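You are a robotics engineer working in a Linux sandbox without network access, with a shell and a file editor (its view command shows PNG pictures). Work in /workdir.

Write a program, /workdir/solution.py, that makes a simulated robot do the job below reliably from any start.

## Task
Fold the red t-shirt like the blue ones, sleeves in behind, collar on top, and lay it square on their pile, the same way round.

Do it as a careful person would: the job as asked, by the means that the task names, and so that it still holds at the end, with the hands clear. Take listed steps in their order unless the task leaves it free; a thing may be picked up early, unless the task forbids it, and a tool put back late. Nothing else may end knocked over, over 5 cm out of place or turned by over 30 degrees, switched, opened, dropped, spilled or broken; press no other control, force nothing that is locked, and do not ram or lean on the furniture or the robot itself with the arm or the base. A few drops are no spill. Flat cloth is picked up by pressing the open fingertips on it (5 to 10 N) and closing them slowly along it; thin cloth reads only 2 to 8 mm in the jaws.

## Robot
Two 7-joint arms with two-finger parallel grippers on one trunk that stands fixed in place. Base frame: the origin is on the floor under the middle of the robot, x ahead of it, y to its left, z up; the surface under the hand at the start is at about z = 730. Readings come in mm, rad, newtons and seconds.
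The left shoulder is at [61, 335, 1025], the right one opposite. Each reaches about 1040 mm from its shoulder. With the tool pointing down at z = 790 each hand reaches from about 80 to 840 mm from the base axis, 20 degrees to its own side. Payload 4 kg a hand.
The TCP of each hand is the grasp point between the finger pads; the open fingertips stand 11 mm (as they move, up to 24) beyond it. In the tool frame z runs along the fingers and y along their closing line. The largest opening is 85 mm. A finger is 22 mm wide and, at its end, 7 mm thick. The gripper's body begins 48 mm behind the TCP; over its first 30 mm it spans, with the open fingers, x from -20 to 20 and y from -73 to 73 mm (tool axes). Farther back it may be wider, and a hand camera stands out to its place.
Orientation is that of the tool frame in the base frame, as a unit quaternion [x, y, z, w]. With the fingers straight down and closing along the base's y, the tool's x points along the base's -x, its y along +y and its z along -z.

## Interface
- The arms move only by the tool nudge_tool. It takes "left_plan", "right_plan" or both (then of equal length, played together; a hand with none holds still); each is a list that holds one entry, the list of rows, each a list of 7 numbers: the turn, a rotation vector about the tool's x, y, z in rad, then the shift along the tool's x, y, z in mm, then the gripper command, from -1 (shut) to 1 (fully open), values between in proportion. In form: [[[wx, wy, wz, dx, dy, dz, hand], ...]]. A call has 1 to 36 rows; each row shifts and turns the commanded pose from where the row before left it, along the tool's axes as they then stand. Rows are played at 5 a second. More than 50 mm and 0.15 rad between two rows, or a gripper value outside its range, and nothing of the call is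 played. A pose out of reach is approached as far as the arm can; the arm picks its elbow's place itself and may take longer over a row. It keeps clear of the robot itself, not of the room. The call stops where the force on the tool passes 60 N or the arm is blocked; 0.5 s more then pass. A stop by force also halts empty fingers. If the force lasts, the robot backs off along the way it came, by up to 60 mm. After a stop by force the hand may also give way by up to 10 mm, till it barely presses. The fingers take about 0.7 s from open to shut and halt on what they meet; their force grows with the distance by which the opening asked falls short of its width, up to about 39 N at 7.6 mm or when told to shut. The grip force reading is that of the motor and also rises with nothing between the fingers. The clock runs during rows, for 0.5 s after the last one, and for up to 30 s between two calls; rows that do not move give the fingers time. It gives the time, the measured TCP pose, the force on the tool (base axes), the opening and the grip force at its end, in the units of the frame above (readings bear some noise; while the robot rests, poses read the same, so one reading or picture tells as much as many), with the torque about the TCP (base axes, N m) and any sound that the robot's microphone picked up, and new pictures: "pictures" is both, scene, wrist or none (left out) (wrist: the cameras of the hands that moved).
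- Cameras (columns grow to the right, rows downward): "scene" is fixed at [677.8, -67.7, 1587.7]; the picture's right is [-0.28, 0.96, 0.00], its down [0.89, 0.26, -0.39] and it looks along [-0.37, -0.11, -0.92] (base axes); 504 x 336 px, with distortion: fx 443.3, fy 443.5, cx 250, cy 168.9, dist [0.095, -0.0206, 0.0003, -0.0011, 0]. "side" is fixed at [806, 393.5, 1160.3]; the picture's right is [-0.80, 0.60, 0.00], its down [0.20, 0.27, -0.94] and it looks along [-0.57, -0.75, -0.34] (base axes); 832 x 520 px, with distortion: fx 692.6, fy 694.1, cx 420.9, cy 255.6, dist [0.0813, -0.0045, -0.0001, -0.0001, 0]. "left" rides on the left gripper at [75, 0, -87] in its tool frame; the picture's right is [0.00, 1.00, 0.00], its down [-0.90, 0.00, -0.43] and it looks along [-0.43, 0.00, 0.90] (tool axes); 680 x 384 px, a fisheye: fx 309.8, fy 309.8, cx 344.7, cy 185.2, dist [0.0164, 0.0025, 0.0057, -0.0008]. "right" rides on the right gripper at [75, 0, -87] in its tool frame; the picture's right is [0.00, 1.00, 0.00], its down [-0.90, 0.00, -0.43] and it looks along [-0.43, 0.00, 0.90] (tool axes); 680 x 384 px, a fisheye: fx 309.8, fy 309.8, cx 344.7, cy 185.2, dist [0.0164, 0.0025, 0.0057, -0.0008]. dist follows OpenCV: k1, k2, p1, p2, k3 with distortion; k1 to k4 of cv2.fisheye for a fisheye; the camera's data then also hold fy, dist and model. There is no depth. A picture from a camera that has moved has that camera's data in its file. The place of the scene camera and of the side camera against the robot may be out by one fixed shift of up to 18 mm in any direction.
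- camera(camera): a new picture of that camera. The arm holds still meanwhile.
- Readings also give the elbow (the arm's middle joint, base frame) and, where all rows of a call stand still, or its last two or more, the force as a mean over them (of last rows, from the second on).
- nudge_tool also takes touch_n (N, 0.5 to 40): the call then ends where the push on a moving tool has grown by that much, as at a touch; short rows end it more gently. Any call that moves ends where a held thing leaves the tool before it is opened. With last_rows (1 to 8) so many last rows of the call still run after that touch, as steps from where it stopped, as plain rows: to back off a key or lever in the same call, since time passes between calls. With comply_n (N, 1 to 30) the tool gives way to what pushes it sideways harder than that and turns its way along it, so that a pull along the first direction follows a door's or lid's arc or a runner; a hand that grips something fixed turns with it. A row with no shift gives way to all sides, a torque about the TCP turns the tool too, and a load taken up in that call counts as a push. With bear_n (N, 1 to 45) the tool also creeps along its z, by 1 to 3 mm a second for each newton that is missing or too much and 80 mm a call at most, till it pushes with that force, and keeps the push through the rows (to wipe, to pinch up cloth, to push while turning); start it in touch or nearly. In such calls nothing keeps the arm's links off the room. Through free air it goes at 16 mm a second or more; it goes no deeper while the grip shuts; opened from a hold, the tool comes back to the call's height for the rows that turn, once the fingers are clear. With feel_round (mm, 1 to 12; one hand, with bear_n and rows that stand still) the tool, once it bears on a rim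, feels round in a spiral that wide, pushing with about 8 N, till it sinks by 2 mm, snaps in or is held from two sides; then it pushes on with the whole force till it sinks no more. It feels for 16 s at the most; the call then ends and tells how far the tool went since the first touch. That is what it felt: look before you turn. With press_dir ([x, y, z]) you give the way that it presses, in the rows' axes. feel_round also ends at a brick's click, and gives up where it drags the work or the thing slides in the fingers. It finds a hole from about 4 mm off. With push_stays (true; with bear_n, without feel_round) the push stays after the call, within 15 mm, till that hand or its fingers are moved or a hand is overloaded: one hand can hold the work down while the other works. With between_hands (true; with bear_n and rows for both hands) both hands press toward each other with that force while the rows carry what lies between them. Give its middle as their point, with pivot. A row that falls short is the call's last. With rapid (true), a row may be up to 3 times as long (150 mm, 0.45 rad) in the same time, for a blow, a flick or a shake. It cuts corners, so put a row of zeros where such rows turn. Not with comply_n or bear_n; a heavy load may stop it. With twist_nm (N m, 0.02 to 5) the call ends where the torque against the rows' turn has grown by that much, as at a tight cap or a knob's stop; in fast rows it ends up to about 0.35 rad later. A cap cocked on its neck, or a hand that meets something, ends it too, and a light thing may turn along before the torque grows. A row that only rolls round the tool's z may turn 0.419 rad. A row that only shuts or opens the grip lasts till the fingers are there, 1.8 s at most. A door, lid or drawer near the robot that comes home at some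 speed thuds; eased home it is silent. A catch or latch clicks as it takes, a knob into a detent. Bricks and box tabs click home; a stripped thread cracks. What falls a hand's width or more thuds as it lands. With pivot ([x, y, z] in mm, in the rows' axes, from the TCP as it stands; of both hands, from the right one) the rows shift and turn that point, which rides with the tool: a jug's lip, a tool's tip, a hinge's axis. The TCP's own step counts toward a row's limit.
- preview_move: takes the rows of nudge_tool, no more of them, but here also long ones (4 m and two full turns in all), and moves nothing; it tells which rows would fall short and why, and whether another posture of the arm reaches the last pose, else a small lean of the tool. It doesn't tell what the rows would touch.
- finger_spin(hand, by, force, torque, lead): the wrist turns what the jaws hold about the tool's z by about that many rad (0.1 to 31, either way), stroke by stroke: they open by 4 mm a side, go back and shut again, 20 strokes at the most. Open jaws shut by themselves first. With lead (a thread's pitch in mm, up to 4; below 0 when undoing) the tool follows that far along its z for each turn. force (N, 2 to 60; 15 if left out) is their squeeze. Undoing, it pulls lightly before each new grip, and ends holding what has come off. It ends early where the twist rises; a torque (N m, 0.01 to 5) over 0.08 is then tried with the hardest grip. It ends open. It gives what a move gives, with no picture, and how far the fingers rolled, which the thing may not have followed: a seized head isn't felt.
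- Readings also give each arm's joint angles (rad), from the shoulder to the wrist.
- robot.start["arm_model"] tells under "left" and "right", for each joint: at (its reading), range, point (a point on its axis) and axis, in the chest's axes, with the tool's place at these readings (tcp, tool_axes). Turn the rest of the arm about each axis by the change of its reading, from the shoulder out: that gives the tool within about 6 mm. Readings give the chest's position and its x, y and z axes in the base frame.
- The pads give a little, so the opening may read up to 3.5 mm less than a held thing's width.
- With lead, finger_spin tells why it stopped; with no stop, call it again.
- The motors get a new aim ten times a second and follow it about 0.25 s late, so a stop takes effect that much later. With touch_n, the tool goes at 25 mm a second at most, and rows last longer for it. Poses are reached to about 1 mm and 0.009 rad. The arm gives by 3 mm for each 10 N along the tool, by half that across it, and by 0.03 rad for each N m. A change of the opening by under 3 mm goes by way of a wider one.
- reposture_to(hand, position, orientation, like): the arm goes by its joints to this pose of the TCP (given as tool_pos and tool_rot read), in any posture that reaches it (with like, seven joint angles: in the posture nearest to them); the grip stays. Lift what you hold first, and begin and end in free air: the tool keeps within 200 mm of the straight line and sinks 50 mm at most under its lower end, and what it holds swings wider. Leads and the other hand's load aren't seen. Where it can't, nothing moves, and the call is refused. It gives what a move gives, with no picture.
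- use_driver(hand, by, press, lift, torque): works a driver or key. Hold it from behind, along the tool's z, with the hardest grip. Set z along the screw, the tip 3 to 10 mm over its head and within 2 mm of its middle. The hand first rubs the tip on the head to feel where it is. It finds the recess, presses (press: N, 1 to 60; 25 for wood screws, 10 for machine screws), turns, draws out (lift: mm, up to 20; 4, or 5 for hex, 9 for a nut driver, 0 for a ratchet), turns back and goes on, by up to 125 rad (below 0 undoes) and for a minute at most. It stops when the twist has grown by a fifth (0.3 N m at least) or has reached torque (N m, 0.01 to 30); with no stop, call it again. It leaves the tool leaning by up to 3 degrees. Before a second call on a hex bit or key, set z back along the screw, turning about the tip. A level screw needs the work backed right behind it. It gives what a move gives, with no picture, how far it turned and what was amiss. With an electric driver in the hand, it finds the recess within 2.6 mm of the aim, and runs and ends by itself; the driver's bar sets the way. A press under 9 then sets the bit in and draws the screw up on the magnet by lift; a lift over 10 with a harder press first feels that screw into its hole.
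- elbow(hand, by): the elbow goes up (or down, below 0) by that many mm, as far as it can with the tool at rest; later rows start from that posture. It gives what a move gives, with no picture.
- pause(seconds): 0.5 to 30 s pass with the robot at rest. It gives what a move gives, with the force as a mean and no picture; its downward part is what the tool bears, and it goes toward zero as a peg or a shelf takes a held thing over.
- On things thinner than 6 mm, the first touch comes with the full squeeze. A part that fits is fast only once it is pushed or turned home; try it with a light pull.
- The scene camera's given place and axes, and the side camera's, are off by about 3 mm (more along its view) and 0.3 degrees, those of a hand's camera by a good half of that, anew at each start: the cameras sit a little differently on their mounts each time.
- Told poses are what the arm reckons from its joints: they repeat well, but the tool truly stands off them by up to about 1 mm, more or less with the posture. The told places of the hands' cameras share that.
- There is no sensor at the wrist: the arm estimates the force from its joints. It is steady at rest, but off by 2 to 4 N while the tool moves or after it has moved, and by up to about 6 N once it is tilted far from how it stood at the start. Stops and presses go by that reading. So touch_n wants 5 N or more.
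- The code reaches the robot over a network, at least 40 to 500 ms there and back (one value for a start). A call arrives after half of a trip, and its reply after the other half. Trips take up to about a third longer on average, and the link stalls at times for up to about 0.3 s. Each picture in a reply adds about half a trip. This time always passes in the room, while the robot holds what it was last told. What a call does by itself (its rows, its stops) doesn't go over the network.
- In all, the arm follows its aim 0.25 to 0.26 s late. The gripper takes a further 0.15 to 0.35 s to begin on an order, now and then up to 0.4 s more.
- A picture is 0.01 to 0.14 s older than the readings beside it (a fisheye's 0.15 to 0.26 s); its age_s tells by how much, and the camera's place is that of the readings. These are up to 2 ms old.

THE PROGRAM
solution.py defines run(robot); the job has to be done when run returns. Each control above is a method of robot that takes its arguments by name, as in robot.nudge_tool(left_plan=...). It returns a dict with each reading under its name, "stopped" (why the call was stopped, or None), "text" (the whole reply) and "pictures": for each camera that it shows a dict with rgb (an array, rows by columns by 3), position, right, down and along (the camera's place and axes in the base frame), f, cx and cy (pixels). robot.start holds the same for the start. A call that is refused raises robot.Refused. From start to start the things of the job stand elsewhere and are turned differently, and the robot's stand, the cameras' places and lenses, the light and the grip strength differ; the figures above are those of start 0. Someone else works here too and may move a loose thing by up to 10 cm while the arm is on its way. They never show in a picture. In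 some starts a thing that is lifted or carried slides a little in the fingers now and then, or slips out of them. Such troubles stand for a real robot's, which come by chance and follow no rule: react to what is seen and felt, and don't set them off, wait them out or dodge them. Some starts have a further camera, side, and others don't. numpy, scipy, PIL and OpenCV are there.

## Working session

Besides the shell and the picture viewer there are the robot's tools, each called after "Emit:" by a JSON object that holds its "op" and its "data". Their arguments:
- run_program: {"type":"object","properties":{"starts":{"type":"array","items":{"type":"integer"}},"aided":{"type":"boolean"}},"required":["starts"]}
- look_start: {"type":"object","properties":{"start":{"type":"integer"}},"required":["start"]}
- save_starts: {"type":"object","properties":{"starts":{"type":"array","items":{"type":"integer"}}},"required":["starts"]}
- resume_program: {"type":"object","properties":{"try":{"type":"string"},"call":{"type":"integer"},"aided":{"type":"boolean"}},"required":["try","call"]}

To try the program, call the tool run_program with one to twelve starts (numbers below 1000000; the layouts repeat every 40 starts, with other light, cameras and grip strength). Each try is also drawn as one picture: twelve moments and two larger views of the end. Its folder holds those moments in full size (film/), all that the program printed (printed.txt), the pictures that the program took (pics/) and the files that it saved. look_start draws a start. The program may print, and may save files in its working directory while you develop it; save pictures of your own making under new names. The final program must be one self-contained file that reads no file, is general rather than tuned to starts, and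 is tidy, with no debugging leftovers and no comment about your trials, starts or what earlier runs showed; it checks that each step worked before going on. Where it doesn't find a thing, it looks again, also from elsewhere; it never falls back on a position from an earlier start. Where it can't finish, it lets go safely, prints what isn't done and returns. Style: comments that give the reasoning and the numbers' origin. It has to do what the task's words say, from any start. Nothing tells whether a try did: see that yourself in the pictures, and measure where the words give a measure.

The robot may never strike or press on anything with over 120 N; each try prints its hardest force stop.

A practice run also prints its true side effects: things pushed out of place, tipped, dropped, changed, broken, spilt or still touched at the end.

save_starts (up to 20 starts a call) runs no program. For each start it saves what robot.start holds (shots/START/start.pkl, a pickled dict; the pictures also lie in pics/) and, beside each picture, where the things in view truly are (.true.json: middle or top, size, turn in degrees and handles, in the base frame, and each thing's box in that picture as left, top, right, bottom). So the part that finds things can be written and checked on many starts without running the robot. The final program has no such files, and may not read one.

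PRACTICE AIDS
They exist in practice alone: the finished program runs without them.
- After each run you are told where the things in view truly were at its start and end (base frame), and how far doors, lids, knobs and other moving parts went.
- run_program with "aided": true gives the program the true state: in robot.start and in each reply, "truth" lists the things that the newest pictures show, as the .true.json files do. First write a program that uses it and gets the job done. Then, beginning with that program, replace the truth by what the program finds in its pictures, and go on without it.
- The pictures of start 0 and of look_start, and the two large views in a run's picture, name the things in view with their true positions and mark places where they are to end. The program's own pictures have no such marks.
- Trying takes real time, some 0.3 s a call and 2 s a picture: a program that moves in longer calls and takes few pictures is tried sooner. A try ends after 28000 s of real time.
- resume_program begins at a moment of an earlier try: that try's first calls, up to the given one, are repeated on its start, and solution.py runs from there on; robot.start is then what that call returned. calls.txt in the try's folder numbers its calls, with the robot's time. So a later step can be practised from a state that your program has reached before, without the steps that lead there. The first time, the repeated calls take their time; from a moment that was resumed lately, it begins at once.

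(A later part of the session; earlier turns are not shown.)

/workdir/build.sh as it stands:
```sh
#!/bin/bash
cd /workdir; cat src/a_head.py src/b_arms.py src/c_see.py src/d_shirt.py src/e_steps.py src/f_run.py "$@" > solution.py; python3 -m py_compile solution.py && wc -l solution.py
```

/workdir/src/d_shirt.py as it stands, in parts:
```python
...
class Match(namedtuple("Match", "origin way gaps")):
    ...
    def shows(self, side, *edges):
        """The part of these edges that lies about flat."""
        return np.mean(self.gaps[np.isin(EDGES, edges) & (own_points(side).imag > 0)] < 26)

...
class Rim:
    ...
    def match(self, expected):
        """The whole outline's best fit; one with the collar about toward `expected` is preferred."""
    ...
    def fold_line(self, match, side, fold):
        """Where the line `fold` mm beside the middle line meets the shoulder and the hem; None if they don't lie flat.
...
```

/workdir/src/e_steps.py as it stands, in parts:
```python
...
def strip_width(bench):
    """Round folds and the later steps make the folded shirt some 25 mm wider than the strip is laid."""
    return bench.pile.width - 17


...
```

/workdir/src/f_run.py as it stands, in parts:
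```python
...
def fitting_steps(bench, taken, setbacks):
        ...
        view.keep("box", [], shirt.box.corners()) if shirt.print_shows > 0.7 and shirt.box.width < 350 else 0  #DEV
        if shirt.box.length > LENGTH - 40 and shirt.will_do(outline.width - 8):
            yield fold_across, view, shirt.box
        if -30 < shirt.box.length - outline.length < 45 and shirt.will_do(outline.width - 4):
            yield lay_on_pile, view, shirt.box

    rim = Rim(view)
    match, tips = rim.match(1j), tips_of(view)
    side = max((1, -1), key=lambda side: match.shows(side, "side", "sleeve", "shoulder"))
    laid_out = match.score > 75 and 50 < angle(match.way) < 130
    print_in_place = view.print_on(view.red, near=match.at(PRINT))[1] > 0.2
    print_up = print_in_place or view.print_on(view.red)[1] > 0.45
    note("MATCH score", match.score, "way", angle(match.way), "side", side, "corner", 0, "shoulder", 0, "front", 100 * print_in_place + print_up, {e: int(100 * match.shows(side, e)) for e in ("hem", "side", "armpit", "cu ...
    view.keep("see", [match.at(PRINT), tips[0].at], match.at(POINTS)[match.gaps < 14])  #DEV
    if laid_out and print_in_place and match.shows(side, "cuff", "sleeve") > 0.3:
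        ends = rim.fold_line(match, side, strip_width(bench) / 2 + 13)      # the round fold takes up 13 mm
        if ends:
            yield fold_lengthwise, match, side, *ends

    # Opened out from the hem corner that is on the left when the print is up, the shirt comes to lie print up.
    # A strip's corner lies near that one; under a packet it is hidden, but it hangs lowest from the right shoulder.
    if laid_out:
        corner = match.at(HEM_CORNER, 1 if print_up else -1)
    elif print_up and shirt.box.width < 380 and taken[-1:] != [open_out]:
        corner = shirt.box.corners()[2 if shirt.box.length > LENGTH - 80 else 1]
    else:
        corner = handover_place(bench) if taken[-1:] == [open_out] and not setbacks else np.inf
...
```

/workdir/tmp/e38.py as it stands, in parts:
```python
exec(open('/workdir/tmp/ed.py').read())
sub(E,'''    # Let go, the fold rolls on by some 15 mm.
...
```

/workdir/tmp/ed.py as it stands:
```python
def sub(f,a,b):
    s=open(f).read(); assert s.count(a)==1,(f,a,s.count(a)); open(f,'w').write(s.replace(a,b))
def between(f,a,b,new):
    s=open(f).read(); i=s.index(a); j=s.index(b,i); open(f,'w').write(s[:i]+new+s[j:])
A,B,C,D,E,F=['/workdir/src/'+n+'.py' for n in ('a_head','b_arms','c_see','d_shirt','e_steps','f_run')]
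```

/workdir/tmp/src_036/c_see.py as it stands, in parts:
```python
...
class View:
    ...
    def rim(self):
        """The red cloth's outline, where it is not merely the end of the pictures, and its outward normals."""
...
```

```bash
cd /workdir && cat src/d_shirt.py; grep -E "^MATCH|^STEP" runs/036_start255/log.txt
```

```text
# ---------------------------------------------------------------------------------------------
# The shirt
# ---------------------------------------------------------------------------------------------
# Half of its outline, measured on the shirt lying flat, in its own frame: the real part runs up
# to the top of the shoulders, the imaginary part out from the middle line. Each name is that of
# the edge which begins at the point.
OUTLINE = [("hem", -655 + 0j), ("side", -655 + 240j), ("armpit", -258 + 240j), ("cuff", -270 + 289j),
           ("sleeve", -145 + 363j), ("shoulder", -52 + 207j), ("neck", 78j), (None, -20 + 0j)]
LENGTH, HEM_CORNER, SHOULDER_END = 655.0, -655 + 240j, -52 + 207j
PRINT, PRINT_RADIUS = -235.0, 56.0      # the round print, which only the front has


def outline_samples():
    """Points 8 mm apart round the whole outline, their outward normals, and their edges' names."""
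    points, normals, names = [], [], []
    for (name, a), (_, b) in zip(OUTLINE, OUTLINE[1:]):
        count = round(abs(b - a) / 8)
        points += [a + (b - a) * (k + 0.5) / count for k in range(count)]
        normals += [1j * unit(b - a)] * count
        names += [name] * count
    return np.append(points, np.conj(points)), np.append(normals, np.conj(normals)), np.array(names * 2)


POINTS, NORMALS, EDGES = outline_samples()
# Any straight fold looks like the side or the hem, but hardly anything like the notch of the armpit.
WORTH = np.select([np.isin(EDGES, ("side", "hem")), EDGES == "armpit"], [0.5, 3], 1)


def own_points(side):
    """The outline's points, mirrored so that those of the left (1) or right (-1) side have a positive imaginary part."""
    return POINTS if side > 0 else POINTS.conj()


class Match(namedtuple("Match", "origin way gaps")):
    """The flat shirt's outline laid over a view, with the gap from each of its points to the cloth's rim."""

    @property
    def score(self):
        """One side lying flat from the neck to the hem scores about 115."""
        return WORTH @ np.clip((26 - self.gaps) / 18, 0, 1)

    def at(self, own, side=1):
        """The place of a point of the shirt, on its side to the left (1) or right (-1) of `way`."""
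        return self.origin + self.way * (own if side > 0 else np.conj(own))

    def shows(self, side, *edges):
        """The part of these edges that lies about flat."""
        return np.mean(self.gaps[np.isin(EDGES, edges) & (own_points(side).imag > 0)] < 26)

    def shoulder_hold(self, side):
        """The own point, as near the shoulder's end as the edge lies flat, to take this side up by; or None."""
        own = own_points(side)
        edge = np.flatnonzero(np.isin(EDGES, ("sleeve", "shoulder")) & (own.imag > 0))
        flat = edge[np.convolve(self.gaps[edge] < 14, np.ones(7), "same") > 5.5]
        if not flat.size:
            return None
        best = flat[np.argmin(np.abs(own[flat] - SHOULDER_END))] % (len(POINTS) // 2)
        return POINTS[best] - 20 * NORMALS[best]


class Rim:
    """The cloth's rim in a view. Any part of it may be a fold instead of an edge of the shirt."""

    def __init__(self, view):
        self.view = view
        self.points, self.normals = view.rim()
        self.tree = cKDTree(np.c_[xy(self.points), 25 * xy(self.normals)])

    def fit(self, origin, way, part=True, within=(40, 40, 30, 30, 24, 24, 24)):
        """Draw the outline, or a part of it, onto the rim by least squares, heeding ever nearer points only."""
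        for bound in within:
            points, facing = origin + way * POINTS, way * NORMALS
            gaps, nearest = self.tree.query(np.c_[xy(points), 25 * xy(facing)])
            found = (gaps < bound) & part
            if found.sum() < 8:
                break
            points, facing = points[found], facing[found]
            centre = points.mean()
            effect = np.c_[xy(facing), ((points - centre).conj() * facing).imag / 200]
            error = ((self.points[nearest[found]] - points) * facing.conj()).real
            dx, dy, arc = np.linalg.solve(effect.T @ effect + 0.3 * np.eye(3), effect.T @ error)
            turn = np.exp(1j * arc / 200)
            origin, way = centre + (origin - centre) * turn + complex(dx, dy), way * turn
        return Match(origin, way, gaps)

    def match(self, expected):
        """The whole outline's best fit; one with the collar about toward `expected` is preferred."""
        # Each pair of a rim point and an outline point votes for a turn and a place of the shirt's middle.
        way = self.normals[::4, None] / NORMALS
        middle = self.points[::4, None] - way * (POINTS + LENGTH / 2)
        votes = np.stack([angle(way) / 6, middle.real / 24, middle.imag / 24], -1).reshape(-1, 3).round()
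        guesses, counts = np.unique(votes, axis=0, return_counts=True)
        matches = [self.fit(24 * complex(x, y) + toward(6 * turn) * LENGTH / 2, toward(6 * turn))
                   for turn, x, y in guesses[np.argsort(-counts)[:120]]]
        # Crumpled cloth draws in, so little of it lies outside the true outline; and a print shows where that has it.
        cloth = self.view.places[self.view.red][::37]
        mark, shows = self.view.print_on(self.view.red)

        def merit(match):
            own = (cloth - match.origin) / match.way
            nearest = np.abs(own[:, None] - POINTS).argmin(axis=1)
            outside = np.mean(((own - POINTS[nearest]) / NORMALS[nearest]).real > 25)
            return (match.score - 80 * outside + 25 * (shows > 0.4 and abs(match.at(PRINT) - mark) < 50)
                    + 12 * (abs(angle(match.way / expected)) < 22))
        return max(matches, key=merit)

    def fold_line(self, match, side, fold):
        """Where the line `fold` mm beside the middle line meets the shoulder and the hem; None if they don't lie flat.

        The cloth lies a little drawn in and askew, so each end is measured from the edges next to it.
        """
        collar = np.isin(EDGES, ("neck", "shoulder")) & (own_points(side).imag > 0)
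        neck = self.fit(match.origin, match.way, collar, (40, 30, 22, 16, 16))
        outward = 1j * side * match.way
        try:
            upper = self.view.rim_along(neck.at(-120 + 1j * fold, side), neck.way)
            above, edge = (self.view.rim_along(match.at(up - LENGTH), outward) for up in (260, 130))
            way = unit(above - edge)
            # Between the side edge and the line some 12 mm of cloth don't show: they lie in the edge's curve and in ripples.
            lower = self.view.rim_along(edge - 1j * side * way * (HEM_CORNER.imag - fold - 12), -way)
        except Setback:
            return None
        note("   fold line: neck flat", 100 * np.mean(neck.gaps[collar] < 14), "askew", angle(way / match.way), angle((upper - lower) / way), "length", abs(upper - lower))  #DEV
        # The line is 625 mm long. Lying a little askew does no harm, since the shirt will hang from its ends.
        flat = np.mean(neck.gaps[collar] < 14) > 0.7 and 535 < abs(upper - lower) < 675 and abs(angle((upper - lower) / way)) < 14
        return (upper, lower) if flat else None


class Tip(namedtuple("Tip", "at inward")):
    """A tip of the cloth's rim, and the way into the cloth from there."""

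    @classmethod
    def of(cls, view, at):
        return cls(at, unit(view.places[view.red & (np.abs(view.places - at) < 30)].mean() - at))

    def within(self, depth):
        return self.at + depth * self.inward


def tips_of(view):
    """The rim's tips: the sharpest first, and of two alike the one nearer the right hand."""
    rim, _ = view.rim()
    # A square corner covers a quarter of a circle round its tip, a straight edge a half.
    cover = cKDTree(xy(view.places[view.red])).query_ball_point(xy(rim), 40, return_length=True) * CELL ** 2 / (np.pi * 40 ** 2)
    tips = []
    for point in rim[np.argsort(cover + 0.0007 * rim.real + 0.0003 * rim.imag)]:
        if all(abs(point - other) > 70 for other in tips):
            tips.append(point)
    return [Tip.of(view, tip) for tip in tips[:12]]


class Folded:
    """The measures of the red shirt, taken as lying folded with its collar about toward `way`."""

    def __init__(self, view, way):
        cloth = view.places[view.red]
        self.box = box = Box.around(cloth).facing(way)
        mark, self.print_shows = view.print_on(view.red)
        # A pleat or a tucked-in collar shortens the way from the collar to the print.
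        self.print_off = box.local(mark) - (box.length / 2 + PRINT)
        # What sticks out pushes a side of the box away from the cloth's edge. The shoulders slope, and don't count.
        own = box.local(cloth)
        rows = [own.imag[np.abs(own.real - x) < 3] for x in np.linspace(15 - box.length / 2, box.length / 2 - 65, 21)]
        columns = [own.real[np.abs(own.imag - y) < 3] for y in np.linspace(-0.4, 0.4, 21) * box.width]
        gaps = ([box.width / 2 - row.max(initial=0) for row in rows], [box.width / 2 + row.min(initial=0) for row in rows],
                [box.length / 2 + column.min(initial=0) for column in columns])
        left, right, rear = np.median(gaps, axis=1)
        self.ragged_sides, self.sticks_out, self.cloth = max(left, right), max(left, right, rear), cloth
        note("SEE box", box.middle, angle(box.way), box.length, box.width, "sticks", np.median(gaps, axis=1), "print off", self.print_off, self.print_shows * 100)  #DEV

    def will_do(self, width):
        """Whether it is near enough to this width, straight and print up to go on with: later steps smooth it a little."""
        return (self.print_shows > 0.7 and abs(self.print_off.real) < 30 and abs(self.print_off.imag) < 30
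                and abs(self.box.width - width) < 32 and self.ragged_sides < 24)

    def corner_errors(self, outline):
        """How far the left and right corner of the collar end (1) and of the fold (-1) lie ahead and to the left of an outline's."""
        own, errors = outline.local(self.cloth), {}
        for end in (1, -1):
            across = own.imag[end * own.real > np.max(end * own.real) - 110]
            middle = (across.max() + across.min()) / 2
            # An end counts as far as it reaches 70 to 110 mm from the middle line, where the collar has its tips.
            reach = [np.max(end * own.real[np.abs(own.imag - middle - side) < 20], initial=-outline.length) for side in (90, -90)]
            errors[end] = (end * (np.array(reach) - outline.length / 2)
                           + 1j * np.array([across.max() - outline.width / 2, across.min() + outline.width / 2]))
        return errors

    def misfit(self, outline):
        """The worst error, as a part of what is allowed: 25 mm in size and place, and 15 mm sticking out."""
        sizes = abs(self.box.length - outline.length), abs(self.box.width - outline.width)
        corners = np.abs(xy(np.array(list(self.corner_errors(outline).values()))))
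        return max(corners.max() / 25, *np.divide(sizes, 25), self.sticks_out / 15,
                   abs(self.print_off.real) / 36, abs(self.print_off.imag) / 30, (1 - self.print_shows) / 0.25)
MATCH score 47.3 way 84.8 side -1 corner 0 shoulder 0 front 0 {'hem': 0, 'side': 18, 'armpit': 100, 'cuff': 55, 'sleeve': 78, 'shoulder': 41, 'neck': 0}
STEP open_out
MATCH score 89.2 way 97.4 side 1 corner 0 shoulder 0 front 101 {'hem': 0, 'side': 56, 'armpit': 0, 'cuff': 0, 'sleeve': 0, 'shoulder': 70, 'neck': 100}
STEP open_out
MATCH score 91.3 way 94.9 side -1 corner 0 shoulder 0 front 101 {'hem': 0, 'side': 18, 'armpit': 100, 'cuff': 100, 'sleeve': 100, 'shoulder': 100, 'neck': 100}
STEP fold_lengthwise
MATCH score 58.7 way -127.8 side -1 corner 0 shoulder 0 front 1 {'hem': 100, 'side': 100, 'armpit': 0, 'cuff': 0, 'sleeve': 8, 'shoulder': 76, 'neck': 100}
STEP open_out
MATCH score 67.2 way 151.3 side 1 corner 0 shoulder 0 front 0 {'hem': 0, 'side': 0, 'armpit': 100, 'cuff': 100, 'sleeve': 100, 'shoulder': 94, 'neck': 0}
STEP open_out
MATCH score 69.1 way 49.7 side -1 corner 0 shoulder 0 front 101 {'hem': 0, 'side': 10, 'armpit': 83, 'cuff': 100, 'sleeve': 100, 'shoulder': 100, 'neck': 60}
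```

```bash
cd /workdir && python3 - <<'E'
exec(open('tmp/ed.py').read())
sub(F,'''    side = max((1, -1), key=lambda side: match.shows(side, "side", "sleeve", "shoulder"))
''','''    sides = sorted((1, -1), key=lambda side: -match.shows(side, "side", "sleeve", "shoulder"))
    side = sides[0]  #DEV
''')
sub(F,'''    if laid_out and print_in_place and match.shows(side, "cuff", "sleeve") > 0.3:
        ends = rim.fold_line(match, side, strip_width(bench) / 2 + 13)      # the round fold takes up 13 mm
        if ends:
            yield fold_lengthwise, match, side, *ends
''','''    for side in sides:
        if laid_out and print_in_place and match.shows(side, "cuff", "sleeve") > 0.3:
            ends = rim.fold_line(match, side, strip_width(bench) / 2 + 13)      # the round fold takes up 13 mm
            if ends:
                yield fold_lengthwise, match, side, *ends
''')
E
./build.sh; python3 tmp/dry.py 2 13 18 | tail -8; cp -r src tmp/src_037
```

```text
1309 solution.py
2 [431, 470] pass  {'arm': 381, 'wall': 125, 'key': 14, 'table': 82, 'far': 697, 't': 17, 'roll': 0, 'lean': 22, 'front': 339}
[ 6. 78.  6. 77.  6. 17.  6. 27.  7. 18.  6. 20.  7. 14.  7. 12.  7.]
```

Emit:
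{"op": "run_program", "data": {"starts": [246,254,259,286,294,299,326,334,339,242,253,258], "aided": true}}

```text
start 246: the program ran to its end; ended at 313 s after 103 calls; force stops 0; side effects: none; picture: runs/038_start246/film.png
truly, at the start (base frame, mm): red t-shirt middle [424.0, -351.0, 769.0], its own corners (two of the hem, then the upper outer ends) [[364.0, -469.0, 732.0], [399.0, -394.0, 732.0], [490.0, -372.0, 731.0], [293.0, -414.0, 731.0]], the middle of its top edge [450.0, -232.0, 732.0], 14% lying open; folded blue t-shirt middle [441.0, -712.0, 759.0], turned -99.0 degrees; folded blue t-shirt middle [456.0, -712.0, 739.0], turned -101.0 degrees; winding key middle [331.0, 70.0, 774.0], turned -90.0 degrees; blue cell middle [331.0, 130.0, 755.0], turned -90.0 degrees; duster middle [504.0, 183.0, 748.0], its own corners [[586.0, 247.0, 741.0], [595.0, 156.0, 737.0], [430.0, 189.0, 731.0], [486.0, 276.0, 731.0]], 25% lying open; eye loupe middle [266.0, 120.0, 748.0], turned -90.0 degrees
truly, at the end (base frame, mm): red t-shirt middle [430.0, -705.0, 781.0], its own corners (two of the hem, then the upper outer ends) [[572.0, -648.0, 776.0], [534.0, -814.0, 774.0], [534.0, -688.0, 787.0], [485.0, -739.0, 774.0]], the middle of its top edge [631.0, -717.0, 772.0], 30% lying open; folded blue t-shirt middle [442.0, -716.0, 759.0], turned -98.0 degrees; folded blue t-shirt middle [457.0, -713.0, 739.0], turned -101.0 degrees

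start 254: the program ran to its end; ended at 244 s after 83 calls; force stops 0; side effects: none; picture: runs/038_start254/film.png
truly, at the start (base frame, mm): red t-shirt middle [549.0, -368.0, 769.0], its own corners (two of the hem, then the upper outer ends) [[540.0, -500.0, 732.0], [543.0, -418.0, 732.0], [618.0, -362.0, 731.0], [454.0, -477.0, 731.0]], the middle of its top edge [527.0, -249.0, 732.0], 14% lying open; folded blue t-shirt middle [562.0, -710.0, 759.0], turned -100.0 degrees; winding key middle [431.0, 70.0, 774.0], turned -90.0 degrees; folded blue t-shirt middle [577.0, -708.0, 739.0], turned -103.0 degrees; blue cell middle [431.0, 130.0, 755.0], turned -90.0 degrees; duster middle [604.0, 183.0, 748.0], its own corners [[686.0, 247.0, 741.0], [695.0, 156.0, 737.0], [530.0, 189.0, 731.0], [586.0, 276.0, 731.0]], 25% lying open; eye loupe middle [366.0, 120.0, 748.0], turned -90.0 degrees; blue cell middle [441.0, 205.0, 755.0], turned -90.0 degrees; grease pot middle [366.0, 190.0, 749.0], turned -90.0 degrees; oil bottle middle [446.0, 270.0, 766.0], turned -90.0 degrees
truly, at the end (base frame, mm): red t-shirt middle [768.0, -747.0, 763.0], its own corners (two of the hem, then the upper outer ends) [[855.0, -750.0, 735.0], [763.0, -876.0, 733.0], [828.0, -763.0, 752.0], [740.0, -849.0, 764.0]], the middle of its top edge [828.0, -831.0, 734.0], 21% lying open; folded blue t-shirt middle [544.0, -764.0, 759.0], turned -111.0 degrees; folded blue t-shirt middle [565.0, -724.0, 739.0], turned -109.0 degrees

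start 259: the program ran to its end; ended at 291 s after 100 calls; force stops 0; side effects: none; picture: runs/038_start259/film.png
truly, at the start (base frame, mm): red t-shirt middle [488.0, -435.0, 769.0], its own corners (two of the hem, then the upper outer ends) [[412.0, -543.0, 732.0], [457.0, -474.0, 732.0], [550.0, -466.0, 731.0], [350.0, -478.0, 731.0]], the middle of its top edge [531.0, -321.0, 732.0], 14% lying open; folded blue t-shirt middle [514.0, -760.0, 759.0], turned -101.0 degrees; winding key middle [381.0, 20.0, 774.0], turned -90.0 degrees; folded blue t-shirt middle [530.0, -758.0, 739.0], turned -103.0 degrees; blue cell middle [381.0, 80.0, 755.0], turned -90.0 degrees; eye loupe middle [316.0, 70.0, 748.0], turned -90.0 degrees; blue cell middle [391.0, 155.0, 755.0], turned -90.0 degrees; grease pot middle [316.0, 140.0, 749.0], turned -90.0 degrees; dust blower middle [321.0, 210.0, 774.0], turned -90.0 degrees; oil bottle middle [396.0, 220.0, 766.0], turned -90.0 degrees; duster middle [554.0, 133.0, 748.0], its own corners [[636.0, 197.0, 741.0], [645.0, 106.0, 737.0], [480.0, 139.0, 731.0], [536.0, 226.0, 731.0]], 25% lying open
truly, at the end (base frame, mm): red t-shirt middle [682.0, -777.0, 770.0], its own corners (two of the hem, then the upper outer ends) [[811.0, -735.0, 732.0], [668.0, -911.0, 750.0], [769.0, -791.0, 755.0], [711.0, -854.0, 745.0]], the middle of its top edge [764.0, -844.0, 732.0], 23% lying open; folded blue t-shirt middle [500.0, -770.0, 759.0], turned -107.0 degrees; folded blue t-shirt middle [529.0, -758.0, 739.0], turned -104.0 degrees
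Trying again, since an edge of the shirt was not seen.
Trying again, since an edge of the shirt was not seen.
Trying again, since an edge of the shirt was not seen.
Trying again, since an edge of the shirt was not seen.

start 286: the program ran to its end; ended at 316 s after 103 calls; force stops 0; side effects: none; picture: runs/038_start286/film.png
truly, at the start (base frame, mm): red t-shirt middle [424.0, -351.0, 769.0], its own corners (two of the hem, then the upper outer ends) [[364.0, -469.0, 732.0], [399.0, -394.0, 732.0], [490.0, -372.0, 731.0], [293.0, -414.0, 731.0]], the middle of its top edge [450.0, -232.0, 732.0], 14% lying open; folded blue t-shirt middle [441.0, -712.0, 759.0], turned -99.0 degrees; folded blue t-shirt middle [456.0, -712.0, 739.0], turned -101.0 degrees; winding key middle [331.0, 70.0, 774.0], turned -90.0 degrees; blue cell middle [331.0, 130.0, 755.0], turned -90.0 degrees; duster middle [504.0, 183.0, 748.0], its own corners [[586.0, 247.0, 741.0], [595.0, 156.0, 737.0], [430.0, 189.0, 731.0], [486.0, 276.0, 731.0]], 25% lying open; eye loupe middle [266.0, 120.0, 748.0], turned -90.0 degrees
truly, at the end (base frame, mm): red t-shirt middle [472.0, -725.0, 786.0], its own corners (two of the hem, then the upper outer ends) [[585.0, -680.0, 771.0], [493.0, -821.0, 771.0], [592.0, -742.0, 779.0], [527.0, -746.0, 775.0]], the middle of its top edge [598.0, -764.0, 771.0], 25% lying open; folded blue t-shirt middle [461.0, -741.0, 759.0], turned -100.0 degrees; folded blue t-shirt middle [462.0, -718.0, 739.0], turned -102.0 degrees

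start 294: the program ran to its end; ended at 309 s after 115 calls; force stops 0; side effects: none; picture: runs/038_start294/film.png
truly, at the start (base frame, mm): red t-shirt middle [549.0, -368.0, 769.0], its own corners (two of the hem, then the upper outer ends) [[540.0, -500.0, 732.0], [543.0, -418.0, 732.0], [618.0, -362.0, 731.0], [454.0, -477.0, 731.0]], the middle of its top edge [527.0, -249.0, 732.0], 14% lying open; folded blue t-shirt middle [562.0, -710.0, 759.0], turned -100.0 degrees; folded blue t-shirt middle [577.0, -708.0, 739.0], turned -103.0 degrees; winding key middle [431.0, 70.0, 774.0], turned -90.0 degrees; blue cell middle [431.0, 130.0, 755.0], turned -90.0 degrees; eye loupe middle [366.0, 120.0, 748.0], turned -90.0 degrees; blue cell middle [441.0, 205.0, 755.0], turned -90.0 degrees; grease pot middle [366.0, 190.0, 749.0], turned -90.0 degrees; duster middle [604.0, 183.0, 748.0], its own corners [[686.0, 247.0, 741.0], [695.0, 156.0, 737.0], [530.0, 189.0, 731.0], [586.0, 276.0, 731.0]], 25% lying open
truly, at the end (base frame, mm): red t-shirt middle [533.0, -705.0, 784.0], its own corners (two of the hem, then the upper outer ends) [[679.0, -605.0, 771.0], [605.0, -825.0, 774.0], [628.0, -683.0, 788.0], [565.0, -769.0, 783.0]], the middle of its top edge [698.0, -699.0, 777.0], 27% lying open; folded blue t-shirt middle [561.0, -720.0, 759.0], turned -97.0 degrees; folded blue t-shirt middle [576.0, -714.0, 739.0], turned -102.0 degrees

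start 299: the program ran to its end; ended at 329 s after 109 calls; force stops 0; side effects: none; picture: runs/038_start299/film.png
truly, at the start (base frame, mm): red t-shirt middle [489.0, -435.0, 769.0], its own corners (two of the hem, then the upper outer ends) [[412.0, -543.0, 732.0], [458.0, -474.0, 732.0], [551.0, -466.0, 731.0], [350.0, -478.0, 731.0]], the middle of its top edge [531.0, -321.0, 732.0], 14% lying open; winding key middle [381.0, 20.0, 774.0], turned -90.0 degrees; blue cell middle [381.0, 80.0, 755.0], turned -90.0 degrees; eye loupe middle [316.0, 70.0, 748.0], turned -90.0 degrees; blue cell middle [391.0, 155.0, 755.0], turned -90.0 degrees; grease pot middle [316.0, 140.0, 749.0], turned -90.0 degrees; dust blower middle [321.0, 210.0, 774.0], turned -90.0 degrees; oil bottle middle [396.0, 220.0, 766.0], turned -90.0 degrees; duster middle [554.0, 133.0, 748.0], its own corners [[636.0, 197.0, 741.0], [645.0, 106.0, 737.0], [480.0, 139.0, 731.0], [536.0, 226.0, 731.0]], 25% lying open; folded blue t-shirt middle [515.0, -759.0, 759.0], turned -101.0 degrees; folded blue t-shirt middle [530.0, -757.0, 739.0], turned -103.0 degrees
truly, at the end (base frame, mm): red t-shirt middle [531.0, -742.0, 783.0], its own corners (two of the hem, then the upper outer ends) [[616.0, -731.0, 782.0], [590.0, -800.0, 771.0], [618.0, -764.0, 781.0], [566.0, -761.0, 788.0]], the middle of its top edge [682.0, -753.0, 771.0], 28% lying open; folded blue t-shirt middle [515.0, -760.0, 759.0], turned -101.0 degrees; folded blue t-shirt middle [530.0, -757.0, 739.0], turned -103.0 degrees

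start 326: the program ran to its end; ended at 311 s after 115 calls; force stops 0; side effects: none; picture: runs/038_start326/film.png
truly, at the start (base frame, mm): red t-shirt middle [424.0, -351.0, 769.0], its own corners (two of the hem, then the upper outer ends) [[364.0, -469.0, 732.0], [399.0, -394.0, 732.0], [490.0, -372.0, 731.0], [293.0, -414.0, 731.0]], the middle of its top edge [450.0, -232.0, 732.0], 14% lying open; winding key middle [331.0, 70.0, 774.0], turned -90.0 degrees; folded blue t-shirt middle [441.0, -712.0, 759.0], turned -99.0 degrees; duster middle [504.0, 183.0, 748.0], its own corners [[586.0, 247.0, 741.0], [595.0, 156.0, 737.0], [430.0, 189.0, 731.0], [486.0, 276.0, 731.0]], 25% lying open; folded blue t-shirt middle [456.0, -712.0, 739.0], turned -101.0 degrees; blue cell middle [331.0, 130.0, 755.0], turned -90.0 degrees; eye loupe middle [266.0, 120.0, 748.0], turned -90.0 degrees; blue cell middle [341.0, 205.0, 755.0], turned -90.0 degrees
truly, at the end (base frame, mm): red t-shirt middle [420.0, -707.0, 781.0], its own corners (two of the hem, then the upper outer ends) [[572.0, -649.0, 775.0], [527.0, -789.0, 778.0], [525.0, -669.0, 779.0], [473.0, -746.0, 774.0]], the middle of its top edge [599.0, -717.0, 772.0], 29% lying open; folded blue t-shirt middle [441.0, -712.0, 759.0], turned -99.0 degrees; folded blue t-shirt middle [456.0, -712.0, 739.0], turned -101.0 degrees

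start 334: the program ran to its end; ended at 317 s after 107 calls; force stops 0; side effects: none; picture: runs/038_start334/film.png
truly, at the start (base frame, mm): red t-shirt middle [549.0, -368.0, 769.0], its own corners (two of the hem, then the upper outer ends) [[540.0, -500.0, 732.0], [543.0, -418.0, 732.0], [618.0, -362.0, 731.0], [454.0, -477.0, 731.0]], the middle of its top edge [527.0, -249.0, 732.0], 14% lying open; winding key middle [431.0, 70.0, 774.0], turned -90.0 degrees; eye loupe middle [366.0, 120.0, 748.0], turned -90.0 degrees; blue cell middle [431.0, 130.0, 755.0], turned -90.0 degrees; folded blue t-shirt middle [562.0, -710.0, 759.0], turned -100.0 degrees; grease pot middle [366.0, 190.0, 749.0], turned -90.0 degrees; folded blue t-shirt middle [577.0, -708.0, 739.0], turned -103.0 degrees; blue cell middle [441.0, 205.0, 755.0], turned -90.0 degrees; dust blower middle [371.0, 260.0, 774.0], turned -90.0 degrees; oil bottle middle [446.0, 270.0, 766.0], turned -90.0 degrees; duster middle [604.0, 183.0, 748.0], its own corners [[686.0, 247.0, 741.0], [695.0, 156.0, 737.0], [530.0, 189.0, 731.0], [586.0, 276.0, 731.0]], 25% lying open
truly, at the end (base frame, mm): red t-shirt middle [541.0, -697.0, 780.0], its own corners (two of the hem, then the upper outer ends) [[698.0, -632.0, 778.0], [645.0, -819.0, 771.0], [622.0, -684.0, 786.0], [611.0, -752.0, 775.0]], the middle of its top edge [727.0, -715.0, 771.0], 30% lying open; folded blue t-shirt middle [562.0, -710.0, 759.0], turned -100.0 degrees; folded blue t-shirt middle [577.0, -708.0, 739.0], turned -103.0 degrees

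start 339: the program ran to its end; ended at 330 s after 117 calls; force stops 0; side effects: none; picture: runs/038_start339/film.png
truly, at the start (base frame, mm): red t-shirt middle [489.0, -435.0, 769.0], its own corners (two of the hem, then the upper outer ends) [[412.0, -543.0, 732.0], [458.0, -474.0, 732.0], [551.0, -466.0, 731.0], [350.0, -478.0, 731.0]], the middle of its top edge [531.0, -321.0, 732.0], 14% lying open; winding key middle [381.0, 20.0, 774.0], turned -90.0 degrees; blue cell middle [381.0, 80.0, 755.0], turned -90.0 degrees; eye loupe middle [316.0, 70.0, 748.0], turned -90.0 degrees; blue cell middle [391.0, 155.0, 755.0], turned -90.0 degrees; grease pot middle [316.0, 140.0, 749.0], turned -90.0 degrees; dust blower middle [321.0, 210.0, 774.0], turned -90.0 degrees; duster middle [554.0, 133.0, 748.0], its own corners [[636.0, 197.0, 741.0], [645.0, 106.0, 737.0], [480.0, 139.0, 731.0], [536.0, 226.0, 731.0]], 25% lying open; oil bottle middle [396.0, 220.0, 766.0], turned -90.0 degrees; folded blue t-shirt middle [515.0, -759.0, 759.0], turned -101.0 degrees; folded blue t-shirt middle [530.0, -757.0, 739.0], turned -103.0 degrees
truly, at the end (base frame, mm): red t-shirt middle [510.0, -737.0, 782.0], its own corners (two of the hem, then the upper outer ends) [[589.0, -730.0, 775.0], [602.0, -788.0, 773.0], [590.0, -724.0, 782.0], [563.0, -757.0, 777.0]], the middle of its top edge [721.0, -798.0, 745.0], 31% lying open; folded blue t-shirt middle [515.0, -760.0, 759.0], turned -101.0 degrees; folded blue t-shirt middle [530.0, -757.0, 739.0], turned -103.0 degrees

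start 242: the program ran to its end; ended at 232 s after 71 calls; force stops 0; side effects: none; picture: runs/038_start242/film.png
truly, at the start (base frame, mm): red t-shirt middle [582.0, 78.0, 769.0], its own corners (two of the hem, then the upper outer ends) [[545.0, -50.0, 732.0], [566.0, 30.0, 732.0], [651.0, 69.0, 731.0], [465.0, -9.0, 731.0]], the middle of its top edge [585.0, 199.0, 732.0], 14% lying open; folded blue t-shirt middle [544.0, -311.0, 759.0], turned -90.0 degrees; folded blue t-shirt middle [561.0, -308.0, 739.0], turned -93.0 degrees; winding key middle [431.0, 470.0, 774.0], turned -90.0 degrees
truly, at the end (base frame, mm): red t-shirt middle [609.0, -33.0, 743.0], its own corners (two of the hem, then the upper outer ends) [[607.0, 78.0, 732.0], [349.0, 207.0, 742.0], [400.0, 117.0, 731.0], [856.0, -313.0, 746.0]], the middle of its top edge [531.0, -207.0, 771.0], 45% lying open; folded blue t-shirt middle [544.0, -311.0, 759.0], turned -90.0 degrees; folded blue t-shirt middle [561.0, -308.0, 739.0], turned -93.0 degrees

start 253: the program ran to its end; ended at 239 s after 72 calls; force stops 0; side effects: none; picture: runs/038_start253/film.png
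truly, at the start (base frame, mm): red t-shirt middle [494.0, -59.0, 769.0], its own corners (two of the hem, then the upper outer ends) [[487.0, -191.0, 732.0], [489.0, -109.0, 732.0], [563.0, -52.0, 731.0], [400.0, -170.0, 731.0]], the middle of its top edge [470.0, 60.0, 732.0], 14% lying open; folded blue t-shirt middle [490.0, -420.0, 759.0], turned -93.0 degrees; folded blue t-shirt middle [506.0, -420.0, 739.0], turned -95.0 degrees; winding key middle [331.0, 370.0, 774.0], turned -90.0 degrees
truly, at the end (base frame, mm): red t-shirt middle [576.0, -74.0, 741.0], its own corners (two of the hem, then the upper outer ends) [[513.0, -16.0, 732.0], [346.0, 141.0, 740.0], [426.0, 135.0, 731.0], [822.0, -397.0, 733.0]], the middle of its top edge [518.0, -221.0, 732.0], 39% lying open; folded blue t-shirt middle [490.0, -420.0, 759.0], turned -93.0 degrees; folded blue t-shirt middle [506.0, -420.0, 739.0], turned -95.0 degrees

start 258: the program ran to its end; ended at 279 s after 87 calls; force stops 0; side effects: none; picture: runs/038_start258/film.png
truly, at the start (base frame, mm): red t-shirt middle [514.0, 65.0, 769.0], its own corners (two of the hem, then the upper outer ends) [[463.0, -57.0, 732.0], [493.0, 20.0, 732.0], [582.0, 48.0, 731.0], [388.0, -7.0, 731.0]], the middle of its top edge [532.0, 185.0, 732.0], 14% lying open; winding key middle [331.0, 470.0, 774.0], turned -90.0 degrees; folded blue t-shirt middle [416.0, -351.0, 759.0], turned -89.0 degrees; folded blue t-shirt middle [434.0, -346.0, 739.0], turned -91.0 degrees; blue cell middle [331.0, 530.0, 755.0], turned -90.0 degrees; duster middle [504.0, 583.0, 748.0], its own corners [[585.0, 647.0, 741.0], [595.0, 556.0, 737.0], [429.0, 589.0, 731.0], [486.0, 676.0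, 731.0]], 25% lying open; eye loupe middle [266.0, 520.0, 748.0], turned -90.0 degrees
truly, at the end (base frame, mm): red t-shirt middle [459.0, 52.0, 757.0], its own corners (two of the hem, then the upper outer ends) [[540.0, 214.0, 740.0], [528.0, 107.0, 816.0], [552.0, 16.0, 732.0], [304.0, 18.0, 744.0]], the middle of its top edge [371.0, 51.0, 732.0], 19% lying open; folded blue t-shirt middle [416.0, -351.0, 759.0], turned -89.0 degrees; folded blue t-shirt middle [434.0, -346.0, 739.0], turned -91.0 degrees
Trying again, since a move was stopped: stopped in row 14 (left hand): the held thing left the tool; the commanded pose is now the measured one.
```

```bash
cd /workdir; for s in 246 286 326 254 294 334 259 299 339; do echo "== $s"; grep -E "^STEP|SETBACK|PACKET|^landing|^DONE|VARIANT|^MEND" runs/038_start$s/log.txt | cut -c1-200; done; cat tmp/q4.py
```

```text
== 246
VARIANT 1
STEP open_out
STEP fold_lengthwise
STEP fold_across
STEP lay_on_pile
landing 156.7 150.0
PACKET misfit 783.6 [124.1 -0.7j  93.1+13.7j] [195.9+62.1j 135.4+39.5j] mends 0
STEP draw_square
MEND -1 [ 45.8+150.8j   1.6 +50.8j -30.3 -49.2j] [-154.1+100.j -168.   -0.j -169.8-100.j]
PACKET misfit 175.0 [12.7+5.7j -5.2+7.j ] [35.3+18.1j 15.7+18.2j] mends 1
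STEP draw_square
MEND -1 [-128.5+118.2j -148.8 +18.2j -148.5 -81.8j] [-167.7+100.j -178.3  -0.j -168.2-100.j]
PACKET misfit 140.7 [-16.2+22.7j -22.9+11.1j] [ 4.8+6.7j -2.7+8.4j] mends 2
== 286
VARIANT 2
STEP open_out
STEP fold_lengthwise
STEP fold_across
STEP lay_on_pile
landing 17.2 60.0
PACKET misfit 415.7 [-87.5+24.7j -95.1 -0.1j] [30.7+34.3j 16.7 +8.9j] mends 0
STEP draw_square
MEND 1 [76.5+112.3j 63.6 +12.3j 68.6 -87.7j] [164. +100.j 154.9  +0.j 163.6-100.j]
PACKET misfit 543.6 [32.1 -1.5j 14.5-15.9j] [135.9+30.4j  83.7+21.7j] mends 1
STEP draw_square
MEND -1 [ -9.1+126.j -60.6 +26.j -78.9 -74.j] [-149. +100.j -174.4  +0.j -166.6-100.j]
PACKET misfit 275.2 [-15.5 -4.2j -34.6-25.6j] [68.8+19.3j 39.3+36.2j] mends 2
== 326
VARIANT 3
STEP open_out
STEP fold_lengthwise
STEP fold_across
STEP lay_on_pile
landing 88.6 105.0
PACKET misfit 484.4 [ 57.4 -6.7j -16.7+11.1j] [121.1+47.8j  74.8+39.4j] mends 0
STEP draw_square
MEND -1 [-30.3+143.6j -68.7 +43.6j -92.2 -56.4j] [-155.4+100.j -170.7  -0.j -171.1-100.j]
PACKET misfit 182.3 [  0.  -0.1j -45.6+10.2j] [30.2 +7.3j 23. +23.8j] mends 1
STEP draw_square
MEND 1 [152.9+105.1j 128.6  +5.1j 113.8 -94.9j] [152.8+100.j 151.4  +0.j 159.4-100.j]
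PACKET misfit 151.2 [-13.5+0.4j   9.5+2.6j] [37.8 +6.5j 37.8+21.9j] mends 2
STEP draw_square
MEND -1 [-130. +114.2j -131.7 +14.2j -128.6 -85.8j] [-171.7+100.j -173.5  -0.j -170.3-100.j]
PACKET misfit 115.6 [-28.9+4.7j -21.3+0.5j] [ 0.3 -5.4j -3.6+12.4j] mends 3
== 254
VARIANT 1
STEP open_out
STEP fold_lengthwise
STEP fold_across
STEP lay_on_pile
landing 155.3 295.0
== 294
VARIANT 2
STEP open_out
STEP fold_lengthwise
STEP fold_across
STEP lay_on_pile
landing 22.4 125.0
PACKET misfit 266.3 [-23.1+6.3j -30.9-6.2j] [66.6+47.2j 18.9+28.8j] mends 0
STEP draw_square
MEND -1 [ -83.5+138.j -124.8 +38.j -137.  -62.j] [-154.1+100.j -171.5  +0.j -159.9-100.j]
PACKET misfit 169.9 [-42.5+2.8j -34.5-7.5j] [25.6 +9.5j  8.1+26.4j] mends 1
STEP draw_square
MEND 1 [115.8 +97.6j 108.5  -2.4j 111.7-102.4j] [158.2+100.j 147.   +0.j 146.2-100.j]
PACKET misfit 158.7 [ 0.6+2.8j -6.5+7.3j] [39. +14.8j 24.9+21.3j] mends 2
STEP draw_square
MEND -1 [-122.9+118.j -135.9 +18.j -137.4 -82.j] [-165.9+100.j -171.9  +0.j -166.3-100.j]
PACKET misfit 176.0 [-31.3 -1.8j -29.6+17.1j] [ 1.3 -7.1j -2.4+17.5j] mends 3
== 334
VARIANT 3
STEP open_out
STEP fold_lengthwise
STEP fold_across
STEP lay_on_pile
landing 84.9 185.0
PACKET misfit 527.6 [51.9+11.6j 32.7 -0.j ] [131.9+49.6j  79.1+37.1j] mends 0
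STEP draw_square
MEND -1 [-17.6+143.4j -53.9 +43.4j -76.5 -56.6j] [-153.5+100.j -163.4  +0.j -159.6-100.j]
PACKET misfit 139.5 [-6.1+14.3j -3.7 +6.4j] [29.3+15.3j 20.6+25.6j] mends 1
STEP draw_square
MEND -1 [-132.9+120.4j -147.6 +20.4j -140.7 -79.6j] [-166.2+100.j -176.5  -0.j -165.3-100.j]
PACKET misfit 93.4 [-20.8+16.j  -23.4 -1.7j] [-7.2-0.6j -2.9+8.1j] mends 2
== 259
VARIANT 1
STEP open_out
STEP fold_lengthwise
STEP fold_across
STEP lay_on_pile
landing 155.4 305.0
PACKET misfit 936.8 [144.3 -6.6j  78.3+22.5j] [234.2+31.9j 222.1+75.6j] mends 0
STEP draw_square
SETBACK an edge of the shirt was not seen
PACKET misfit 944.5 [144.8 -8.5j  76.9+22.5j] [236.1+31.9j 222.1+76.1j] mends 1
STEP draw_square
SETBACK an edge of the shirt was not seen
PACKET misfit 936.8 [144.8 -8.5j  75. +22.5j] [234.2+31.9j 222.1+76.1j] mends 2
STEP draw_square
SETBACK an edge of the shirt was not seen
PACKET misfit 944.5 [144.8 -8.5j  75. +22.5j] [236.1+31.9j 221.6+77.5j] mends 3
STEP draw_square
SETBACK an edge of the shirt was not seen
PACKET misfit 944.5 [144.8 -8.5j  76.9+22.5j] [236.1+31.9j 219.6+77.5j] mends 4
== 299
VARIANT 2
STEP open_out
STEP fold_lengthwise
STEP fold_across
STEP lay_on_pile
landing 36.7 160.0
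PACKET misfit 372.0 [ -9. +2.j  -57.1+3.1j] [78.9+55.j  30.5+27.7j] mends 0
STEP draw_square
MEND -1 [ -74.9+141.3j -108.8 +41.3j -132.9 -58.7j] [-157.8+100.j -167.5  -0.j -167.3-100.j]
PACKET misfit 278.5 [-38.5+2.9j -69.6+2.4j] [16.1+13.5j  2.7+15.7j] mends 1
STEP draw_square
MEND 1 [123.1+102.6j  97.8  +2.6j  79.6 -97.4j] [161.5+100.j 151.9  -0.j 149.2-100.j]
PACKET misfit 163.5 [ 7.4+5.9j -9.3+3.5j] [37.7+13.6j 40.9 +8.1j] mends 2
== 339
VARIANT 3
STEP open_out
STEP fold_lengthwise
STEP fold_across
STEP lay_on_pile
landing 88.0 210.0
PACKET misfit 563.3 [75.2+15.5j 15.8+17.3j] [140.8+41.3j  76.3+56.j ] mends 0
STEP draw_square
MEND -1 [ -6. +148.6j -46.2 +48.6j -46.4 -51.4j] [-150.9+100.j -158.7  +0.j -126.6-100.j]
PACKET misfit 202.4 [ 10.5+12.1j -12.5+15.8j] [50.6+37.1j 17.4+45.1j] mends 1
STEP draw_square
MEND -1 [-108.4+141.1j -132.1 +41.1j -142.1 -58.9j] [-163. +100.j -170.1  +0.j -163.5-100.j]
PACKET misfit 150.6 [-18.5+15.2j -27.4+17.4j] [5.9 +2.2j 7.2+20.2j] mends 2
STEP draw_square
MEND 1 [130.2+116.3j 163.7 +16.3j 118.9 -83.7j] [148.7+100.j 186.7  -0.j 146.2-100.j]
PACKET misfit 121.5 [7.7 +4.3j 9.1+10.4j] [ 9.4 +4.5j 20.9+13.7j] mends 3
import sys
exec(open('/workdir/tmp/v.py').read())
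ims=[]
for s in sys.argv[2:]:
    d=glob.glob(f'/workdir/runs/{int(sys.argv[1]):03d}_start{s}')[0]
    B=sorted(glob.glob(d+'/top_*box*.png')); O=sorted(glob.glob(d+'/top_*onpile*.png'))
    S=[f for f in sorted(glob.glob(d+'/snap_*.png')) if 'hang' in f or 'laid' in f][:2]
    row=[]
    for f in B[-1:]+S+O[:2]+O[-1:]:
        im=cv2.imread(f)
        if 'box' in f:
            m=(im[...,2].astype(int)-im[...,1]>45)&(im[...,0]>im[...,1]-5)&(im[...,1]<150); ys,xs=np.nonzero(m); cy,cx=int(np.median(ys)),int(np.median(xs))
            im=np.pad(im,((170,170),(170,170),(0,0)))[cy+20:cy+320,cx+20:cx+320]
        if 'onpile' in f: im=im[10:310,20:320]
        if 'snap' in f:
            m=(im[...,2].astype(int)-im[...,1]>40)&(im[...,0]>im[...,1]-5); ys,xs=np.nonzero(m); cy,cx=(int(np.median(ys)),int(np.median(xs))) if len(ys) else (200,200); r=150 if im.shape[1]>600 else 130
            im=np.pad(im,((r,r),(r,r),(0,0)))[cy:cy+2*r,cx:cx+2*r]
        im=pad(im,330,330); cv2.putText(im,s+' '+os.path.basename(f)[4:14],(3,322),0,0.55,(255,0,0),2); row.append(im)
    ims+=row+[np.zeros((330,330,3),np.uint8)]*(6-len(row))
show(ims,6,330)
```

```bash
cd /workdir && python3 tmp/q4.py 38 246 286 326 294 334 && cp tmp/a.png tmp/a1.png && python3 tmp/q4.py 38 254 259 299 339; for s in 242 253 258; do echo "== $s"; grep -E "^STEP|^diagonal|SETBACK|^MATCH|^pass_on|fold line|start " runs/038_start$s/log.txt | cut -c1-220; done
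```

```text
== 242
MATCH score 46.1 way 70.1 side -1 corner 0 shoulder 0 front 0 {'hem': 0, 'side': 18, 'armpit': 100, 'cuff': 55, 'sleeve': 82, 'shoulder': 41, 'neck': 0}
   start (676.4+103.6j) 25 
STEP open_out
diagonal span 627.5
diagonal: score 62.9 way 0.7 side -1 corner off 350.4 shoulder None
pass_on
MATCH score 67.5 way -59.5 side -1 corner 0 shoulder 0 front 0 {'hem': 0, 'side': 36, 'armpit': 0, 'cuff': 100, 'sleeve': 100, 'shoulder': 100, 'neck': 50}
   start (351.3+197.1j) 12 wanted
STEP open_out
diagonal span 788.9
diagonal: score 122.3 way -144.8 side 1 corner off 561.7 shoulder (-59.8+173j)
pass_on
MATCH score 99.9 way -136.6 side -1 corner 0 shoulder 0 front 101 {'hem': 0, 'side': 10, 'armpit': 16, 'cuff': 100, 'sleeve': 95, 'shoulder': 100, 'neck': 100}
   start (346+178.8j) 12 wanted
== 253
MATCH score 47.0 way 84.4 side -1 corner 0 shoulder 0 front 0 {'hem': 0, 'side': 16, 'armpit': 100, 'cuff': 55, 'sleeve': 82, 'shoulder': 47, 'neck': 0}
   start (577.4-16.3j) 25 
STEP open_out
diagonal span 633.1
diagonal: score 70.4 way -1.2 side -1 corner off 368.3 shoulder None
pass_on
MATCH score 58.6 way 94.0 side 1 corner 0 shoulder 0 front 0 {'hem': 100, 'side': 100, 'armpit': 83, 'cuff': 22, 'sleeve': 0, 'shoulder': 0, 'neck': 0}
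   start (319.4+94j) 12 wanted
STEP open_out
diagonal span 725.2
diagonal: score 111.7 way -150.4 side 1 corner off 568.1 shoulder None
pass_on
MATCH score 97.1 way -140.4 side 1 corner 0 shoulder 0 front 0 {'hem': 0, 'side': 0, 'armpit': 0, 'cuff': 38, 'sleeve': 95, 'shoulder': 82, 'neck': 100}
   start (327.9+135.7j) 12 wanted
== 258
MATCH score 48.1 way 73.2 side -1 corner 0 shoulder 0 front 0 {'hem': 0, 'side': 22, 'armpit': 100, 'cuff': 66, 'sleeve': 100, 'shoulder': 11, 'neck': 0}
   start (605.5+79j) 25 
STEP open_out
diagonal span 603.3
diagonal: score 65.9 way -129.4 side -1 corner off 595.8 shoulder (-71.2+200.2j)
pass_on
MATCH score 71.1 way 66.6 side -1 corner 0 shoulder 0 front 0 {'hem': 0, 'side': 0, 'armpit': 0, 'cuff': 100, 'sleeve': 100, 'shoulder': 76, 'neck': 0}
   start (319.3+191.7j) 12 wanted
STEP open_out
diagonal span 767.8
diagonal: score 104.9 way -143.9 side 1 corner off 547.2 shoulder None
pass_on
MATCH score 96.2 way -133.9 side -1 corner 0 shoulder 0 front 0 {'hem': 0, 'side': 10, 'armpit': 83, 'cuff': 100, 'sleeve': 100, 'shoulder': 100, 'neck': 40}
   start (308.4+204j) 12 wanted
STEP open_out
SETBACK a move was stopped: stopped in row 14 (left hand): the held thing left the tool; the commanded pose is now the measured one
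MATCH score 65.9 way 144.9 side -1 corner 0 shoulder 0 front 0 {'hem': 0, 'side': 0, 'armpit': 100, 'cuff': 100, 'sleeve': 100, 'shoulder': 76, 'neck': 50}
   start (276.3+56.7j) 12 
```

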